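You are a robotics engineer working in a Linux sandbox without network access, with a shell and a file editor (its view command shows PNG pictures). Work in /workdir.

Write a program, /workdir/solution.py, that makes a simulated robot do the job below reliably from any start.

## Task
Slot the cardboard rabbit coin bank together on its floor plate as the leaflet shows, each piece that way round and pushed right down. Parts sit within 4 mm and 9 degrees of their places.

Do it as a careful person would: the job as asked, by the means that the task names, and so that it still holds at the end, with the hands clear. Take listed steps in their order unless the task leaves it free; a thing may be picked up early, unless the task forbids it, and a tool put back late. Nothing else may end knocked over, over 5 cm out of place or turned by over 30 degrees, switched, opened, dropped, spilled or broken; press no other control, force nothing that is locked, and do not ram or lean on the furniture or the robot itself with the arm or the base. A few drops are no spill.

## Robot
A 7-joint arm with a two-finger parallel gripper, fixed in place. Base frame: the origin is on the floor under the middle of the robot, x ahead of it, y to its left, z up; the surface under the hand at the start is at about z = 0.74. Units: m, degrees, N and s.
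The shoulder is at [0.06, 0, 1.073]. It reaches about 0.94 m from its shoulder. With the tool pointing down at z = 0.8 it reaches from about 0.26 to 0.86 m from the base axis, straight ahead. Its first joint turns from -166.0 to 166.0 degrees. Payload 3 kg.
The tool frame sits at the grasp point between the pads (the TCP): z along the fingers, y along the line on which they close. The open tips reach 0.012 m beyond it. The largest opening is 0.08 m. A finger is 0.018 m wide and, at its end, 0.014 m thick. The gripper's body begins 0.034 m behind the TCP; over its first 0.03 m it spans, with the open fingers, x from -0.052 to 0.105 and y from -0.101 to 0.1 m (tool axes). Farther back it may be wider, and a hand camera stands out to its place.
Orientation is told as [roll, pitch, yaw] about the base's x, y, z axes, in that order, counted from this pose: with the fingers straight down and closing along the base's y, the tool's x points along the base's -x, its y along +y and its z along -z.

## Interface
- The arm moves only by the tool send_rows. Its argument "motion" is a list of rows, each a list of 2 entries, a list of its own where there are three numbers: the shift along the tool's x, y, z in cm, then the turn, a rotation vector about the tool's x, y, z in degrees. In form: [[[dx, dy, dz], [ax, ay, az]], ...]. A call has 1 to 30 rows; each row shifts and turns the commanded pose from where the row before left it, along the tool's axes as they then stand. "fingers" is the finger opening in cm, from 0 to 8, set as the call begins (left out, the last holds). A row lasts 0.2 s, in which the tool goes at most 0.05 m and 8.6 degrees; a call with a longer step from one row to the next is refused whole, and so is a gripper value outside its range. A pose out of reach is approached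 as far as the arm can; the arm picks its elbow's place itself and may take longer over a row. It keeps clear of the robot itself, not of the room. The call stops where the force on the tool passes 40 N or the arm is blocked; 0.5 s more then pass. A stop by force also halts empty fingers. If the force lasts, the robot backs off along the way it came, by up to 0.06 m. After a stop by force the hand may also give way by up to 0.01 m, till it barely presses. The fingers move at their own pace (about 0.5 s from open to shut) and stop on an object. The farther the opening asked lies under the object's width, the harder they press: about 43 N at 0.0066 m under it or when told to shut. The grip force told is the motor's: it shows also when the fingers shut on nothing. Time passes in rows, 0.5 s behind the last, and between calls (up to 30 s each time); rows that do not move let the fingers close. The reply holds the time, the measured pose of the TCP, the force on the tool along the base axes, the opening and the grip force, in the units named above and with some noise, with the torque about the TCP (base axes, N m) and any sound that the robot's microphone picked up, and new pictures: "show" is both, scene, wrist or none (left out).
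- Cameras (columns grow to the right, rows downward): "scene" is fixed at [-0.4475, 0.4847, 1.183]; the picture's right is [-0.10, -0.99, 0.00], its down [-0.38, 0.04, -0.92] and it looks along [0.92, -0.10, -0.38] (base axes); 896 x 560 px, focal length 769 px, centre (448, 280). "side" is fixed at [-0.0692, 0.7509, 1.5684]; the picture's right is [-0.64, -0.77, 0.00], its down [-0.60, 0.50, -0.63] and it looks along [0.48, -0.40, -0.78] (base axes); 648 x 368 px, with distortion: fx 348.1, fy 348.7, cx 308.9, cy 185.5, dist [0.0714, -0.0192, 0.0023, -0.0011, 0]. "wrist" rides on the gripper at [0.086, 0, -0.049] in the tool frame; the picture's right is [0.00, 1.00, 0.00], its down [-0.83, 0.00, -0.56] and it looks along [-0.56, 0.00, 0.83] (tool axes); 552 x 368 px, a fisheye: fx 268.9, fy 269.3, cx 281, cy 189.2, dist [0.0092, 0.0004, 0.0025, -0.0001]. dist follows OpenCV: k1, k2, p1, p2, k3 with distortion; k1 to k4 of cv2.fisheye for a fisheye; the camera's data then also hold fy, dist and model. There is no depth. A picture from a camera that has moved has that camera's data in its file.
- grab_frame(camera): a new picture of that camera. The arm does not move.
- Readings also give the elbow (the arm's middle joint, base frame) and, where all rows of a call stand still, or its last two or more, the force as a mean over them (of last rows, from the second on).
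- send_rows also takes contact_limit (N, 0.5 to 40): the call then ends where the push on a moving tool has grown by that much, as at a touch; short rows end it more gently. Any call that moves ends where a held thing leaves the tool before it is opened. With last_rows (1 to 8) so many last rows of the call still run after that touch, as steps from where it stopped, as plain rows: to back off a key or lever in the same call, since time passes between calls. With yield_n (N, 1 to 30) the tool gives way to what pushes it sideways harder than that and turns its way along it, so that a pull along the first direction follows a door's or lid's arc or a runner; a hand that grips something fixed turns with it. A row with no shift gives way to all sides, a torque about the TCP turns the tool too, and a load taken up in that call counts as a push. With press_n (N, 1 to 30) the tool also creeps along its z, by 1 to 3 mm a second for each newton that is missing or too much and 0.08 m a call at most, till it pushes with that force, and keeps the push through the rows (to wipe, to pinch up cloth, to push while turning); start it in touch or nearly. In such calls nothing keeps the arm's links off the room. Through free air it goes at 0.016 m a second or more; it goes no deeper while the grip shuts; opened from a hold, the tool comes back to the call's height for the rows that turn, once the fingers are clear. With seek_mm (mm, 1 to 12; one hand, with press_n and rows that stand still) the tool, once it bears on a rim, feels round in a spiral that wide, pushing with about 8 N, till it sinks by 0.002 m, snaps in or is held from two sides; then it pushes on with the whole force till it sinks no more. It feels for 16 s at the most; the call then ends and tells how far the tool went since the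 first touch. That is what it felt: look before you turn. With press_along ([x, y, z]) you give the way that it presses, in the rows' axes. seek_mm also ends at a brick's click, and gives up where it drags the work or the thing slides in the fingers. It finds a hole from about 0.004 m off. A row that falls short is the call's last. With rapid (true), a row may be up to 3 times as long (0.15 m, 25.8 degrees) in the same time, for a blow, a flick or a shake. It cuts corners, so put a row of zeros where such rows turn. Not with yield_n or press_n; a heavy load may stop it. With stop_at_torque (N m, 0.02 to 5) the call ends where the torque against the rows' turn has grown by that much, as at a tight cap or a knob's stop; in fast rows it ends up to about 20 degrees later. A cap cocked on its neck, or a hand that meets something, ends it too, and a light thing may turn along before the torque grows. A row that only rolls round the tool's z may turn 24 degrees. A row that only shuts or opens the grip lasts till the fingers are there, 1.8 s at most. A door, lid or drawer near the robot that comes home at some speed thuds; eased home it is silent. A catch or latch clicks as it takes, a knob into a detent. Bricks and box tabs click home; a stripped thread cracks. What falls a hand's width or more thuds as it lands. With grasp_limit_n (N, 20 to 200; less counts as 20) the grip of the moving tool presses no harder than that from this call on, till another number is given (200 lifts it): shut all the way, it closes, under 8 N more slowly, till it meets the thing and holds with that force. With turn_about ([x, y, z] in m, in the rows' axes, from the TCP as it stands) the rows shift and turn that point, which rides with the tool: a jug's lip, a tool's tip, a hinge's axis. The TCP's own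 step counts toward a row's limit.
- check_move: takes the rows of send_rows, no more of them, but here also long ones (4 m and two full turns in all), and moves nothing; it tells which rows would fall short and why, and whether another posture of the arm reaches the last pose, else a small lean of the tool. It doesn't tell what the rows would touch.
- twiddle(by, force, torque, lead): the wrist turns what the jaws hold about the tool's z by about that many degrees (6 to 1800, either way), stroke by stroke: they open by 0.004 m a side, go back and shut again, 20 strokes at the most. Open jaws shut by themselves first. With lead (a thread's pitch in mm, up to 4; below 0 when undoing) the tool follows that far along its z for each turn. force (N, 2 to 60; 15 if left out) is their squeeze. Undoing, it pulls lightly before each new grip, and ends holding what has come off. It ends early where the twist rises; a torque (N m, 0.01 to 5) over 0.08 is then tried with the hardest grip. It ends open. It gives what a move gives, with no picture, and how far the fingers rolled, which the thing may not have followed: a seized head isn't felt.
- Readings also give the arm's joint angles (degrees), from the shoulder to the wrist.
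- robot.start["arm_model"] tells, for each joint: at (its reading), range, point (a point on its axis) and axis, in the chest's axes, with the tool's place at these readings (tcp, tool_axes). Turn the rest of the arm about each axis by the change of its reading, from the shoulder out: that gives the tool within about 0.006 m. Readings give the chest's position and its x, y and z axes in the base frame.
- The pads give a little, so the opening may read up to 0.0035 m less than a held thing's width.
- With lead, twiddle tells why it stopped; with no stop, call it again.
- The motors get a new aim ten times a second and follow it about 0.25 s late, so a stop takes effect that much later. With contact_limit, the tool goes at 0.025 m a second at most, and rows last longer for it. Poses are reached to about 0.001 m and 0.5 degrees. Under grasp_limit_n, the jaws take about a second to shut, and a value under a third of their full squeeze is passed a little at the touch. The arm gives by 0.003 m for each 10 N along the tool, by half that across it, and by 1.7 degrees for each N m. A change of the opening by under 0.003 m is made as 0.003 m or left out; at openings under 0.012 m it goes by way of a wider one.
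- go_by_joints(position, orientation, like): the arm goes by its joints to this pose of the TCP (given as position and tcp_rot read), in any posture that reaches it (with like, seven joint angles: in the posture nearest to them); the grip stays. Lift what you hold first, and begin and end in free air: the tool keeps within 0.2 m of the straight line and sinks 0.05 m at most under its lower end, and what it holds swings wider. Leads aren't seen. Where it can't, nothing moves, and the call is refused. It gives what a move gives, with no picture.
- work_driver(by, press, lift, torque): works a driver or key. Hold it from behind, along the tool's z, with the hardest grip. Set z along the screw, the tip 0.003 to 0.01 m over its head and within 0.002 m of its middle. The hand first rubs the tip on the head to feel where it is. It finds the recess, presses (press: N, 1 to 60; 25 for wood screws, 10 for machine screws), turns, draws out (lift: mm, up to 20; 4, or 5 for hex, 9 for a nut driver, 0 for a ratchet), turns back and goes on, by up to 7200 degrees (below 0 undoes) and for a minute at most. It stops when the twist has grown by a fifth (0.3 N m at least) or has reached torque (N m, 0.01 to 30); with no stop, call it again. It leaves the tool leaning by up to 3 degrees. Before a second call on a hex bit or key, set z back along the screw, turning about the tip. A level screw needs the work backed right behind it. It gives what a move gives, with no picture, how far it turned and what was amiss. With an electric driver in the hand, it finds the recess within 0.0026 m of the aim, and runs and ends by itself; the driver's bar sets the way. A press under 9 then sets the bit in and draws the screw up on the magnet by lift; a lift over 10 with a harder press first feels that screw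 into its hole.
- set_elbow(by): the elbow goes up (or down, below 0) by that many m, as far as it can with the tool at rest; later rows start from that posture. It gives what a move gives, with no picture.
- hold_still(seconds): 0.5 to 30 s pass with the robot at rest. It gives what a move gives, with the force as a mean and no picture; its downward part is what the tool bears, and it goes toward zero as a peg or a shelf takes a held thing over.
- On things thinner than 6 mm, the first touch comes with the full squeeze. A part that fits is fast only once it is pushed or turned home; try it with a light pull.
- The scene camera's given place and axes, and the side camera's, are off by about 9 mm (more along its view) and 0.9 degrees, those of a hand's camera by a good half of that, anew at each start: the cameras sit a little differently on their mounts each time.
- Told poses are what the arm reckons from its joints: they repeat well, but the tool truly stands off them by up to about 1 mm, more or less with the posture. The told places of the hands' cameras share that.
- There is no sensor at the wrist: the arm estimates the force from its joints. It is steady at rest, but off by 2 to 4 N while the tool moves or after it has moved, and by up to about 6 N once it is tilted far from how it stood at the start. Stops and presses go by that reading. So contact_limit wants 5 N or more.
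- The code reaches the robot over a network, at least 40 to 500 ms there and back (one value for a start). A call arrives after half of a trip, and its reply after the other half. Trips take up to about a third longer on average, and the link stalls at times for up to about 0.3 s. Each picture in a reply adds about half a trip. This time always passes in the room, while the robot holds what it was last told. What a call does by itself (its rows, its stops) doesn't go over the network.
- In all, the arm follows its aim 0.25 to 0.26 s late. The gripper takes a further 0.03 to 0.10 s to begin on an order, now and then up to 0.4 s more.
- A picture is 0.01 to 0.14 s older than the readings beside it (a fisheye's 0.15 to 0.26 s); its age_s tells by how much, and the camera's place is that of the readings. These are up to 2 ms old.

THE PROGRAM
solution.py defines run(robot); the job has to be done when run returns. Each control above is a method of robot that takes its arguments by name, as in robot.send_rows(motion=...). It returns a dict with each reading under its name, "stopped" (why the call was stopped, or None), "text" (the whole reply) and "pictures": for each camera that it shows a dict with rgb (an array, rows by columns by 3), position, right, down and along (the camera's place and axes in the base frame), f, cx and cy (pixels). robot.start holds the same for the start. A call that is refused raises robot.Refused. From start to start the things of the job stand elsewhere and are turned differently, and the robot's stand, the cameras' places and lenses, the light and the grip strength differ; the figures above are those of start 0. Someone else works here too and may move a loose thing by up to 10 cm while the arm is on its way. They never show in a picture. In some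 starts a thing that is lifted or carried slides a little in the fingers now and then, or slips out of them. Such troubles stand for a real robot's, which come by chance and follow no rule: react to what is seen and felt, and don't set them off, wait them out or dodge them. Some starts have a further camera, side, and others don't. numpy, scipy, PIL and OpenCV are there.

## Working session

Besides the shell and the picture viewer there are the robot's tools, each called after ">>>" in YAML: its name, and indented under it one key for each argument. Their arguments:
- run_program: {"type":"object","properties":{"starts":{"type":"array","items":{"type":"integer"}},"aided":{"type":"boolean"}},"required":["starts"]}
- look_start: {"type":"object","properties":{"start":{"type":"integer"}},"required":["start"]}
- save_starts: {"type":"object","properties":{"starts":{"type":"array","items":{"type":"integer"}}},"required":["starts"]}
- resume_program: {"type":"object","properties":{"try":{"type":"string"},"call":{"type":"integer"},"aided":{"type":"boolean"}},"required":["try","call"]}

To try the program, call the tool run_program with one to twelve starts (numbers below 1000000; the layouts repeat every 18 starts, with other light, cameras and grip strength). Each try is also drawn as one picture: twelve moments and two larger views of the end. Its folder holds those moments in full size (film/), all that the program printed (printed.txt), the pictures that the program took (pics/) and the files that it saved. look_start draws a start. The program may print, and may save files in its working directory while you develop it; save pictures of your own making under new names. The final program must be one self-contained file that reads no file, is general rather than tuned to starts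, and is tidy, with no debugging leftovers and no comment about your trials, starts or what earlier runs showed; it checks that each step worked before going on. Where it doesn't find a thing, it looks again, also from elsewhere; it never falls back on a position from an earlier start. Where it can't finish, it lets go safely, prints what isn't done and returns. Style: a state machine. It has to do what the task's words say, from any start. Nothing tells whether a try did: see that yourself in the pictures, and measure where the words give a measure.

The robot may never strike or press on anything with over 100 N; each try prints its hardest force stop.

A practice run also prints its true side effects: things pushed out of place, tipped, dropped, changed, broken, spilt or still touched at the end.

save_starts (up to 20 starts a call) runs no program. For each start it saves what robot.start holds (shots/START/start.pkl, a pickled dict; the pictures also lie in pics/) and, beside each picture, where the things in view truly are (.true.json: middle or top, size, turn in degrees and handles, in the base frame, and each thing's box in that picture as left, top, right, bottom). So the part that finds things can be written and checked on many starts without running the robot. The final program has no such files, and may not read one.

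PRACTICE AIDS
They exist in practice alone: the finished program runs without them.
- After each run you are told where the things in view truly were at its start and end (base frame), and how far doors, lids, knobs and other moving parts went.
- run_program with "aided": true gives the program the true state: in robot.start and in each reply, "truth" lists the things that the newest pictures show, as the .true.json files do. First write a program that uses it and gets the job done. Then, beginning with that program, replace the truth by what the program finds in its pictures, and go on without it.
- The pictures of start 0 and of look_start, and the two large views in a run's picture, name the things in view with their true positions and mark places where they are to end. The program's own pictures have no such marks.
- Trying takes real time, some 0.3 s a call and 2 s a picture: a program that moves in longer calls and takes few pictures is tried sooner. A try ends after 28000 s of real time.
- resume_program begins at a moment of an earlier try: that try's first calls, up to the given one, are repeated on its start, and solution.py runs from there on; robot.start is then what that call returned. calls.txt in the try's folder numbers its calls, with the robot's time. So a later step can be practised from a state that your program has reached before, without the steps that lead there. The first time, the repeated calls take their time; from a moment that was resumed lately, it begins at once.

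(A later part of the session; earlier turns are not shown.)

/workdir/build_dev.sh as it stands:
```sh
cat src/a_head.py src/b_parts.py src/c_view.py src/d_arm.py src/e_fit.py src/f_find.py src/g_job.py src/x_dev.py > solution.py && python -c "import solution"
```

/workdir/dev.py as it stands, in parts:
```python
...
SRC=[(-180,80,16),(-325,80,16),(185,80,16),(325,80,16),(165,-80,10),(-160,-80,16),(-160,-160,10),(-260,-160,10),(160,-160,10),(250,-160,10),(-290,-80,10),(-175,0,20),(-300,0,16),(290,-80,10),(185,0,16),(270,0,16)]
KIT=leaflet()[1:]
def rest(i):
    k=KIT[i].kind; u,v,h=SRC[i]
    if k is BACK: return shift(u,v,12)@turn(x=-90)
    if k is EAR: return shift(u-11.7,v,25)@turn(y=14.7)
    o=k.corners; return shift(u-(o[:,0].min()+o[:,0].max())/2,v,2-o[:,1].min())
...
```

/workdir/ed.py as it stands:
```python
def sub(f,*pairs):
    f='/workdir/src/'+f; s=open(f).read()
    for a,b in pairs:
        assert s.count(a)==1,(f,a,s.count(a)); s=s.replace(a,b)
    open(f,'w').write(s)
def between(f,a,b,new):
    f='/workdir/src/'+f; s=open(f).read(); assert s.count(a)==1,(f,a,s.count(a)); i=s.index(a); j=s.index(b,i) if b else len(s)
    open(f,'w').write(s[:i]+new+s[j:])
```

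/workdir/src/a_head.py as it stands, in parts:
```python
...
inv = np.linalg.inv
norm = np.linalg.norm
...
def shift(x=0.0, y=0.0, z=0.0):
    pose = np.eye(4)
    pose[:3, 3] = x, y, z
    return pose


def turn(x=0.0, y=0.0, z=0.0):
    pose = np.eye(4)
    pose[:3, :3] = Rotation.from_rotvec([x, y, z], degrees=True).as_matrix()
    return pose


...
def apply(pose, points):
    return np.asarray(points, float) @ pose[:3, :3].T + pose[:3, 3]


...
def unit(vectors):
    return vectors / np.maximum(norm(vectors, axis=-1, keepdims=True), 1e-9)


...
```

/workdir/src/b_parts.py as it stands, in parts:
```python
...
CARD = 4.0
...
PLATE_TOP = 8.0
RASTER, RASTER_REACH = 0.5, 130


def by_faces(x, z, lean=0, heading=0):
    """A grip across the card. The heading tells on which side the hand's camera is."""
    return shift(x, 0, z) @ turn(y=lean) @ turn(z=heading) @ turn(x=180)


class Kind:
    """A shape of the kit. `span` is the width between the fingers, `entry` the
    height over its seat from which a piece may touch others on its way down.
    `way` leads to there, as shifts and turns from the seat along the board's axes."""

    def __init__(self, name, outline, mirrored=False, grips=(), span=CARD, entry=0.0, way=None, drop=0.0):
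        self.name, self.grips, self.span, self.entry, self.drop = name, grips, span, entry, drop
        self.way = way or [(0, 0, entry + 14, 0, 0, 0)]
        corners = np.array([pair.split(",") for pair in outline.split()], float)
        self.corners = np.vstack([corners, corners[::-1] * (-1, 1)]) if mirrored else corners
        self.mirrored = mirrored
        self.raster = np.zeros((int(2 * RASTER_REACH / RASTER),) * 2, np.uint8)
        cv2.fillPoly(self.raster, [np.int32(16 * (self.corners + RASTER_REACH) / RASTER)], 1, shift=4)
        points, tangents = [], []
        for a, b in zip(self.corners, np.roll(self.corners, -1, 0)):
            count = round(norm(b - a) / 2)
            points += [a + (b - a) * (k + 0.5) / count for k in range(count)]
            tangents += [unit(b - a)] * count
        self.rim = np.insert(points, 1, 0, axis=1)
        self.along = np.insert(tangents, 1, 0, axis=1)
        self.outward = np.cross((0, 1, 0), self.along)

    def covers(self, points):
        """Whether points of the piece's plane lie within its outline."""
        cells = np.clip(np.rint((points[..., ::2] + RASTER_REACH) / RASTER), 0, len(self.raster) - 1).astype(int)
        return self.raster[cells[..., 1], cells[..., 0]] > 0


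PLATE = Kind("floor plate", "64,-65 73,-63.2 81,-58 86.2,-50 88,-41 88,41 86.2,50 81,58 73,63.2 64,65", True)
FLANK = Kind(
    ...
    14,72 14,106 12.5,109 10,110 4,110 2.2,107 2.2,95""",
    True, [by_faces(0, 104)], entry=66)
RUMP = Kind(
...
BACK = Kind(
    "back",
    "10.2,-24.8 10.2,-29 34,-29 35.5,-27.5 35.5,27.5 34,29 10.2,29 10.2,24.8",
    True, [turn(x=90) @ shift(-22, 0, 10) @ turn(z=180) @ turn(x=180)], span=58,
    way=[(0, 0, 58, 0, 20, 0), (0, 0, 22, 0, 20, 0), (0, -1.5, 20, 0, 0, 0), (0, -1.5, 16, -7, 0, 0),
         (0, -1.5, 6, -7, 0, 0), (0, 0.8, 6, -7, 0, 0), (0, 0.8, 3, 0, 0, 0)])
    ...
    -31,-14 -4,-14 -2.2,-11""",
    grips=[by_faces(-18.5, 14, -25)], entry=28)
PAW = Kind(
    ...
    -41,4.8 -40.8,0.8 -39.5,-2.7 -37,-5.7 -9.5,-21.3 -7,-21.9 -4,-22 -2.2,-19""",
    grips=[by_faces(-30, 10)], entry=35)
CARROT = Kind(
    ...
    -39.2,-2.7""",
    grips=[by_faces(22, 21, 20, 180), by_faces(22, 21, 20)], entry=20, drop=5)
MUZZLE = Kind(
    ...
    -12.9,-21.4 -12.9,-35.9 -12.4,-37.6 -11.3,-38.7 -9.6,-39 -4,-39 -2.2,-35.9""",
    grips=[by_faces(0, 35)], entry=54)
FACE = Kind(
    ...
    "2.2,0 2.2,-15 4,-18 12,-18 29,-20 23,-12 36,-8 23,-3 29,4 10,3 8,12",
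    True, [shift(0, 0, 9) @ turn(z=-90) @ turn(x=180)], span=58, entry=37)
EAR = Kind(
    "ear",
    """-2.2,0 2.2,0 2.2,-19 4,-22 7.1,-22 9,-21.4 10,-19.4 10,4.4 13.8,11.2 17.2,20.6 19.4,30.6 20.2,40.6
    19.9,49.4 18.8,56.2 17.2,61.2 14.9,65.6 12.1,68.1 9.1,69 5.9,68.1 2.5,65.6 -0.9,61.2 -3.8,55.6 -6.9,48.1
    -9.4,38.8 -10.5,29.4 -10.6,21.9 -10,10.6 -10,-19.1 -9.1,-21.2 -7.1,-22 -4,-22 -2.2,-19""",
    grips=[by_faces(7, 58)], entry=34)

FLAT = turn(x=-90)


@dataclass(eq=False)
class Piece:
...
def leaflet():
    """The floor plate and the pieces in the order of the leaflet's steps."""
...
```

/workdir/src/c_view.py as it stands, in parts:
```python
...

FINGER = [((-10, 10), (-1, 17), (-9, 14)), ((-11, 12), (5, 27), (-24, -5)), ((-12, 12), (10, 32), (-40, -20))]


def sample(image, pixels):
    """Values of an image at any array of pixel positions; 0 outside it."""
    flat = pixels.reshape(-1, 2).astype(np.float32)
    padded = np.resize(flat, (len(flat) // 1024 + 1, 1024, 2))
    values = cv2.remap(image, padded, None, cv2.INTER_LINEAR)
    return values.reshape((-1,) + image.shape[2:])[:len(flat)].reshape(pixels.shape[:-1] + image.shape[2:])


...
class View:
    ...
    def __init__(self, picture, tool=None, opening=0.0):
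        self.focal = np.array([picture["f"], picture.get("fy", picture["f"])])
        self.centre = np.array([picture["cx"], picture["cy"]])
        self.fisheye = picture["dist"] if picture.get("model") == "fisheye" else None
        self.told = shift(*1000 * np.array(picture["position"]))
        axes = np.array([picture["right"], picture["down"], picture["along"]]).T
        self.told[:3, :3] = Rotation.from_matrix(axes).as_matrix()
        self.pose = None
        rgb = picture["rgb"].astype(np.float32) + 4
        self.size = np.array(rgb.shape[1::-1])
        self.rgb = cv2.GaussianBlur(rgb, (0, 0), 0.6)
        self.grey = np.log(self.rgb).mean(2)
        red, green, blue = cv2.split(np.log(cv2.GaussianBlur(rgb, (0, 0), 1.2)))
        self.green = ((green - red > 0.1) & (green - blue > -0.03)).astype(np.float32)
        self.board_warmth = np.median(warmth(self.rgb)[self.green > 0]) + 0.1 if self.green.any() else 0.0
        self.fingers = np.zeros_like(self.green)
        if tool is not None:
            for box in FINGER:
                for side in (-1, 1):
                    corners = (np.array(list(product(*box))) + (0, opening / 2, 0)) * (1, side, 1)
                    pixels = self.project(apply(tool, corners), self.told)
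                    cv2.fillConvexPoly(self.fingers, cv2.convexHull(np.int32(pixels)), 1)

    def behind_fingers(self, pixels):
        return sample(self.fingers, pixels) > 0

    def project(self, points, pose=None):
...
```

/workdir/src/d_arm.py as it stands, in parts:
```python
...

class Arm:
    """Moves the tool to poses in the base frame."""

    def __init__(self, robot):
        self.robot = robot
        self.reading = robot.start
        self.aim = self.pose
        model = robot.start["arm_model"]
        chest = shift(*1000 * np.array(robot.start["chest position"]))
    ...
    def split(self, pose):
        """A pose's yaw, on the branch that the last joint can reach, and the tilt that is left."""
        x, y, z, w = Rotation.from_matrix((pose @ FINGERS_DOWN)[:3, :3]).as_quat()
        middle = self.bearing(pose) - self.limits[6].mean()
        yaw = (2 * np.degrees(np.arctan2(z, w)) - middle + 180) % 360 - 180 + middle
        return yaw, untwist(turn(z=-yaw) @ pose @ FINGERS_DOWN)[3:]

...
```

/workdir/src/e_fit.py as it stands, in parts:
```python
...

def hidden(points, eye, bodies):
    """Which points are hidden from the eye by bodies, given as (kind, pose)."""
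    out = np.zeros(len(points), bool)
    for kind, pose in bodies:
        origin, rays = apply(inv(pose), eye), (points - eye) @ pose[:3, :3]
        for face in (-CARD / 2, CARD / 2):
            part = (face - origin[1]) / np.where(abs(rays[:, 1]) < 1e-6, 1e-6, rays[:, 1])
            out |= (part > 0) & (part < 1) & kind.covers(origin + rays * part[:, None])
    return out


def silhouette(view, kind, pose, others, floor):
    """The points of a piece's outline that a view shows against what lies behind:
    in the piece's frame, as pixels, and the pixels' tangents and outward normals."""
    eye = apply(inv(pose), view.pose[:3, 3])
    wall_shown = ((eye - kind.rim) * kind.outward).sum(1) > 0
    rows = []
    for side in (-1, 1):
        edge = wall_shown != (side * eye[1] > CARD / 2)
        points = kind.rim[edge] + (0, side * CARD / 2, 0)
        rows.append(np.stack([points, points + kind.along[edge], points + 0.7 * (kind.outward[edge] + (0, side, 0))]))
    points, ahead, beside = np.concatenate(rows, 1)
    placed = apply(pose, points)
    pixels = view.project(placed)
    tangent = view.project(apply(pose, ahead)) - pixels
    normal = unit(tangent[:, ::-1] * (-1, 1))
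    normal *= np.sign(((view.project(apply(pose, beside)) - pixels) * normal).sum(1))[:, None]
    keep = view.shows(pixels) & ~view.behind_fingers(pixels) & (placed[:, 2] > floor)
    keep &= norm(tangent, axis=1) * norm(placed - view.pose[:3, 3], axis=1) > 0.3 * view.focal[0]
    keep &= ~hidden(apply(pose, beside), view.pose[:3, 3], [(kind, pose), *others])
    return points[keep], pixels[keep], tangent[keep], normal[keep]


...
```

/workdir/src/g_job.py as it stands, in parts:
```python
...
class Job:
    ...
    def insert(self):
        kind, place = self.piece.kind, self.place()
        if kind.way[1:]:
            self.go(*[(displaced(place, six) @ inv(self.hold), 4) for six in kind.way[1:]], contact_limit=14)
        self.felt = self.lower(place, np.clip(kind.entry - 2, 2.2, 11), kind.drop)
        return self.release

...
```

View /workdir/v/a.png

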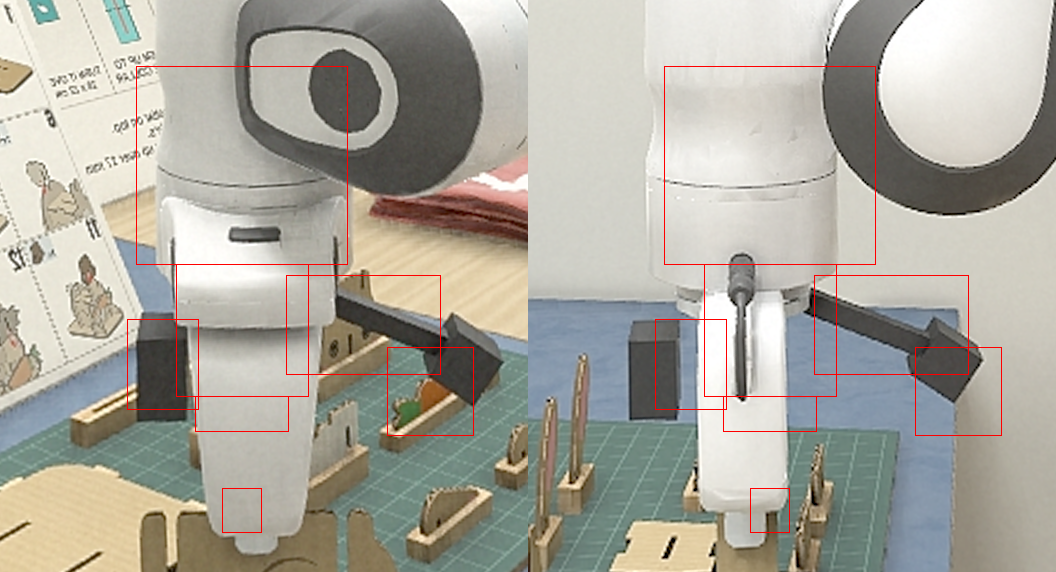

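```bash
cd /workdir && python - <<'EOF'
from ed import *
between('b_parts.py',"class Kind:","PLATE = Kind(",'''class Slab:
    """A flat body with an outline."""

    def __init__(self, corners, thickness=CARD):
        self.corners, self.half = np.array(corners, float), thickness / 2
        self.raster = np.zeros((int(2 * RASTER_REACH / RASTER),) * 2, np.uint8)
        cv2.fillPoly(self.raster, [np.int32(16 * (self.corners + RASTER_REACH) / RASTER)], 1, shift=4)
        points, tangents = [], []
        for a, b in zip(self.corners, np.roll(self.corners, -1, 0)):
            count = round(norm(b - a) / 2)
            points += [a + (b - a) * (k + 0.5) / count for k in range(count)]
            tangents += [unit(b - a)] * count
        self.rim = np.insert(points, 1, 0, axis=1)
        self.along = np.insert(tangents, 1, 0, axis=1)
        self.outward = np.cross((0, 1, 0), self.along)
        steps = np.arange(-RASTER_REACH, RASTER_REACH, 6.0)
        grid = np.array(list(product(steps, [0], steps)))
        self.inside = grid[self.covers(grid)]
        self.centre = np.insert(np.argwhere(self.raster).mean(0)[::-1] * RASTER - RASTER_REACH, 1, 0)
        self.skin = np.vstack([points + (0, side * self.half, 0) for points in (self.rim, self.inside) for side in (-1, 1)])

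    def covers(self, points):
        """Whether points of the slab's plane lie within its outline."""
        cells = np.clip(np.rint((points[..., ::2] + RASTER_REACH) / RASTER), 0, len(self.raster) - 1).astype(int)
        return self.raster[cells[..., 1], cells[..., 0]] > 0


def block(length, width, height):
    """A box that stands on the origin, as a slab and its pose."""
    corners = np.array([(-1, -1), (1, -1), (1, 1), (-1, 1)]) * (length / 2, width / 2)
    return Slab(corners, height), shift(z=height / 2) @ FLAT


class Kind(Slab):
    """A shape of the kit, which comes in a holder so high. `span` is the width between the
    fingers, `entry` the height over its seat from which it may touch others on its way down.
    `way` leads to there, as shifts and turns from the seat along the board's axes.
    `drop` is how far short of the seat the hand has to stop."""

    def __init__(self, outline, mirrored=False, holder=16, grips=(), span=CARD, entry=0.0, way=None, drop=0.0):
        corners = np.array([pair.split(",") for pair in outline.split()], float)
        super().__init__(np.vstack([corners, corners[::-1] * (-1, 1)]) if mirrored else corners)
        self.mirrored, self.holder, self.grips, self.span = mirrored, holder, grips, span
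        self.entry, self.drop = entry, drop
        self.way = way or [(0, 0, entry + 30, 0, 0, 0)]


''')
import re
s=open('src/b_parts.py').read()
s=re.sub(r'Kind\(\n    "[a-z ]+",\n','Kind(\n',s).replace('Kind("floor plate", ','Kind(')
s=s.replace("\nFLAT = turn(x=-90)\n\n","\n").replace("RASTER, RASTER_REACH = 0.5, 130\n","RASTER, RASTER_REACH = 0.5, 130\nFLAT = turn(x=-90)\n")
s=s.replace("True, [by_faces","True, grips=[by_faces").replace("True, [turn(x=90)","True, holder=10, grips=[turn(x=90)").replace("True, [shift(0, 0, 9)","True, holder=10, grips=[shift(0, 0, 9)")
for g in ("grips=[by_faces(-18.5","grips=[by_faces(-30","grips=[by_faces(22, 21, 20, 180)"): s=s.replace(g,"holder=10, "+g)
s=s.replace("grips=[by_faces(0, 35)]","holder=20, grips=[by_faces(0, 35)]")
open('src/b_parts.py','w').write(s)
sub('d_arm.py',("class Arm:",'''HAND = [((-21, 21), (-102, 102), (-72, -34)), ((-31, 31), (-104, 104), (-112, -72)), ((-54, -20), (-25, 25), (-92, -46)),
        ((70, 112), (-18, 18), (-96, -49)), ((20, 80), (-10, 10), (-112, -72)), ((-48, 48), (-48, 48), (-260, -105))]
FINGER = [((-9, 9), (0, 14), (-8, 12)), ((-10, 10), (5, 20), (-16, -8)), ((-11, 11), (8, 27), (-34, -16))]


def finger_boxes(opening):
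    """Boxes round the fingers, along the tool's axes."""
    finger = np.array(FINGER) + np.array([[0], [opening / 2], [0]])
    return np.vstack([finger, np.sort(finger * [[1], [-1], [1]])])


def box_corners(boxes):
    return np.array([list(product(*box)) for box in boxes])


def clearance(tool, opening, points):
    """How far the hand stays from the points; below 0 where one lies inside it."""
    boxes = np.vstack([HAND, finger_boxes(opening)])
    local = apply(inv(tool), points[norm(points - tool[:3, 3], axis=1) < 190])
    out = abs(local[:, None] - boxes.mean(2)) - np.ptp(boxes, axis=2) / 2
    return np.min(norm(np.maximum(out, 0), axis=2) + np.minimum(out.max(2), 0), initial=50)


class Arm:'''))
between('c_view.py',"FINGER = [","def sample(","")
between('c_view.py',"            for box in FINGER:","    def behind_fingers","""            for corners in box_corners(finger_boxes(opening) + [-2, 2]):
                pixels = self.project(apply(tool, corners), self.told)
                cv2.fillConvexPoly(self.fingers, cv2.convexHull(np.int32(pixels)), 1)

""")
between('e_fit.py',"def hidden(","def silhouette(",'''def hidden(points, eye, bodies):
    """Which points are hidden from the eye by bodies, given as (slab, pose)."""
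    out = np.zeros(len(points), bool)
    for slab, pose in bodies:
        origin, rays = apply(inv(pose), eye), (points - eye) @ pose[:3, :3]
        climb = np.where(abs(rays[:, 1]) < 1e-6, 1e-6, rays[:, 1])
        enters, leaves = np.clip((np.array([[-slab.half], [slab.half]]) - origin[1]) / climb, 0, 1)
        for part in (enters, (enters + leaves) / 2, leaves):
            out |= (enters != leaves) & slab.covers(origin + rays * part[:, None])
    return out


''')
s=open('dev.py').read()
s+='''
def holders():
    out=[]
    for i,p in enumerate(KIT):
        k=p.kind; u,v,h=SRC[i]
        if k is BACK: out+=[(b[0],shift(u+d,v)@b[1]) for d in(-18,18) for b in [block(8,40,10)]]
        else: b=block(np.ptp(k.corners[:,0])+11,16,k.holder); out.append((b[0],shift(u-(6 if k is EAR else 0),v)@b[1]))
    return out
def cloud(bodies): return np.vstack([apply(P,k.skin) for k,P in bodies])
'''
open('dev.py','w').write(s)
EOF
cat > t_grip.py <<'EOF'
from dev import *
H=holders(); K=leaflet()
def check(i,grip,label=''):
    p=KIT[i]; k=p.kind
    kit=[(q.kind,rest(j)) for j,q in enumerate(KIT) if j>i]; done=[(q.kind,q.seat) for q in K[:i+1]]
    W=cloud(kit+done+H); D=cloud(done)
    src=min(clearance(shift(z=z)@rest(i)@grip,k.span+11.5,W) for z in (0,15,40))
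    seat=min(clearance(shift(z=z+k.drop)@p.seat@grip,k.span+4.5,D) for z in (0,10,25,45))
    own=clearance(grip,k.span+11.5,k.skin)
    pad=np.array(list(product(np.linspace(-8,8,9),[0],np.linspace(-7,11,10)))); on=apply(grip,pad)
    cover=k.covers(on).mean(); slide=next(d for d in range(80) if k.covers(on+(0,0,d)).mean()<0.2)
    print('%-10s %-22s src %5.1f seat %5.1f own %4.1f cover %.2f slide %d'%(p.name,label,src,seat,own,cover,slide))
def faces(i,*a): check(i,by_faces(*a),str(a))
if __name__=='__main__':
    for i,p in enumerate(KIT):
        if i not in (0,6,8,14):
            for g in p.kind.grips: check(i,g,'now')
    print()
    for i,gs in ((1,[(0,48),(6,46,20),(14,46,40)]),(2,[(0,84)]),(3,[(0,70),(0,70,-20),(-4,70,-40)]),(5,[(24,1,30,180),(22,1,20,180),(24,1,20,180)]),(7,[(-16,11.5,-20),(-16,12,-25)]),(9,[(-28,3),(-28,3,-10),(-26,3,-20),(-16,4,-25)]),
             (10,[(20,14,20,180),(20,14,20),(18,14,30,180)]),(11,[(-16,13),(-15,14,0,180),(0,29)]),(12,[(17,16),(-17,16),(0,35.5)]),(15,[(7,50),(7,45)])):
        for g in gs: faces(i,*g)
EOF
python t_grip.py
```

```text
near flank now                    src  42.1 seat  23.5 own  5.7 cover 0.90 slide 15
near flank now                    src  29.0 seat  22.4 own  5.7 cover 0.87 slide 15
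near flank now                    src  18.6 seat  16.1 own  5.7 cover 0.73 slide 10
chest      now                    src  50.0 seat  27.7 own  5.7 cover 0.80 slide 14
rump       now                    src  43.2 seat  16.0 own  5.7 cover 0.72 slide 11
rump       now                    src  30.9 seat  13.7 own  5.7 cover 0.69 slide 11
rump       now                    src  15.9 seat  17.8 own  5.7 cover 0.81 slide 12
back       now                    src   6.4 seat   2.2 own  5.7 cover 1.00 slide 30
tail       now                    src   5.2 seat  10.4 own  5.7 cover 0.47 slide 6
near foot  now                    src   5.3 seat  -0.9 own  5.7 cover 0.33 slide 4
near paw   now                    src  12.0 seat   7.0 own  5.8 cover 0.76 slide 12
carrot     now                    src   4.8 seat  -0.1 own  5.7 cover 0.34 slide 4
carrot     now                    src   4.8 seat  -0.1 own  5.7 cover 0.34 slide 4
muzzle     now                    src   8.1 seat   8.0 own  5.7 cover 0.73 slide 11
face       now                    src  41.4 seat   4.8 own  5.7 cover 0.60 slide 10
whiskers   now                    src   9.0 seat   3.0 own  4.2 cover 0.70 slide 13
near ear   now                    src  49.4 seat   5.2 own  5.8 cover 0.97 slide 17

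near flank (0, 48)                src  22.1 seat   9.0 own  5.7 cover 1.00 slide 35
near flank (6, 46, 20)            src  11.0 seat   6.0 own  5.7 cover 1.00 slide 35
near flank (14, 46, 40)           src  -0.7 seat  -2.8 own -2.8 cover 1.00 slide 31
chest      (0, 84)                src  30.6 seat  17.1 own  5.7 cover 1.00 slide 34
rump       (0, 70)                src  24.9 seat  -6.0 own  5.8 cover 1.00 slide 33
rump       (0, 70, -20)           src  11.1 seat  -7.0 own  5.7 cover 1.00 slide 33
rump       (-4, 70, -40)          src  -3.3 seat  -1.0 own  5.7 cover 1.00 slide 31
tail       (24, 1, 30, 180)       src  -3.6 seat   8.2 own  5.7 cover 0.96 slide 16
tail       (22, 1, 20, 180)       src  -7.2 seat   7.7 own  5.7 cover 0.93 slide 17
tail       (24, 1, 20, 180)       src  -6.4 seat   9.6 own  5.7 cover 0.94 slide 16
near foot  (-16, 11.5, -20)       src   3.2 seat  -2.1 own  5.7 cover 0.50 slide 8
near foot  (-16, 12, -25)         src   3.4 seat  -1.3 own  5.7 cover 0.49 slide 7
near paw   (-28, 3)               src   5.0 seat   4.8 own  5.7 cover 0.93 slide 20
near paw   (-28, 3, -10)          src   3.7 seat   3.1 own  5.7 cover 0.88 slide 20
near paw   (-26, 3, -20)          src   2.7 seat  -0.4 own  5.7 cover 0.91 slide 20
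near paw   (-16, 4, -25)          src   3.3 seat  -6.3 own  5.7 cover 0.93 slide 19
carrot     (20, 14, 20, 180)      src  -0.6 seat  -1.9 own  5.7 cover 0.72 slide 11
carrot     (20, 14, 20)           src  -0.6 seat  -1.9 own  5.7 cover 0.72 slide 11
carrot     (18, 14, 30, 180)      src   1.6 seat  -0.4 own  5.7 cover 0.74 slide 10
muzzle     (-16, 13)              src  20.1 seat   5.0 own  5.7 cover 0.98 slide 30
muzzle     (-15, 14, 0, 180)      src  23.0 seat   4.0 own  5.7 cover 0.96 slide 29
muzzle     (0, 29)                src   4.2 seat   2.0 own  5.8 cover 0.99 slide 17
face       (17, 16)               src  19.4 seat   5.7 own  5.7 cover 1.00 slide 29
face       (-17, 16)              src  19.4 seat   5.7 own  5.7 cover 1.00 slide 28
face       (0, 35.5)              src  38.9 seat   2.2 own  5.7 cover 0.70 slide 12
near ear   (7, 50)                src  41.7 seat  -1.2 own  5.7 cover 1.00 slide 25
near ear   (7, 45)                src  36.9 seat  -1.2 own  5.8 cover 1.00 slide 30
```

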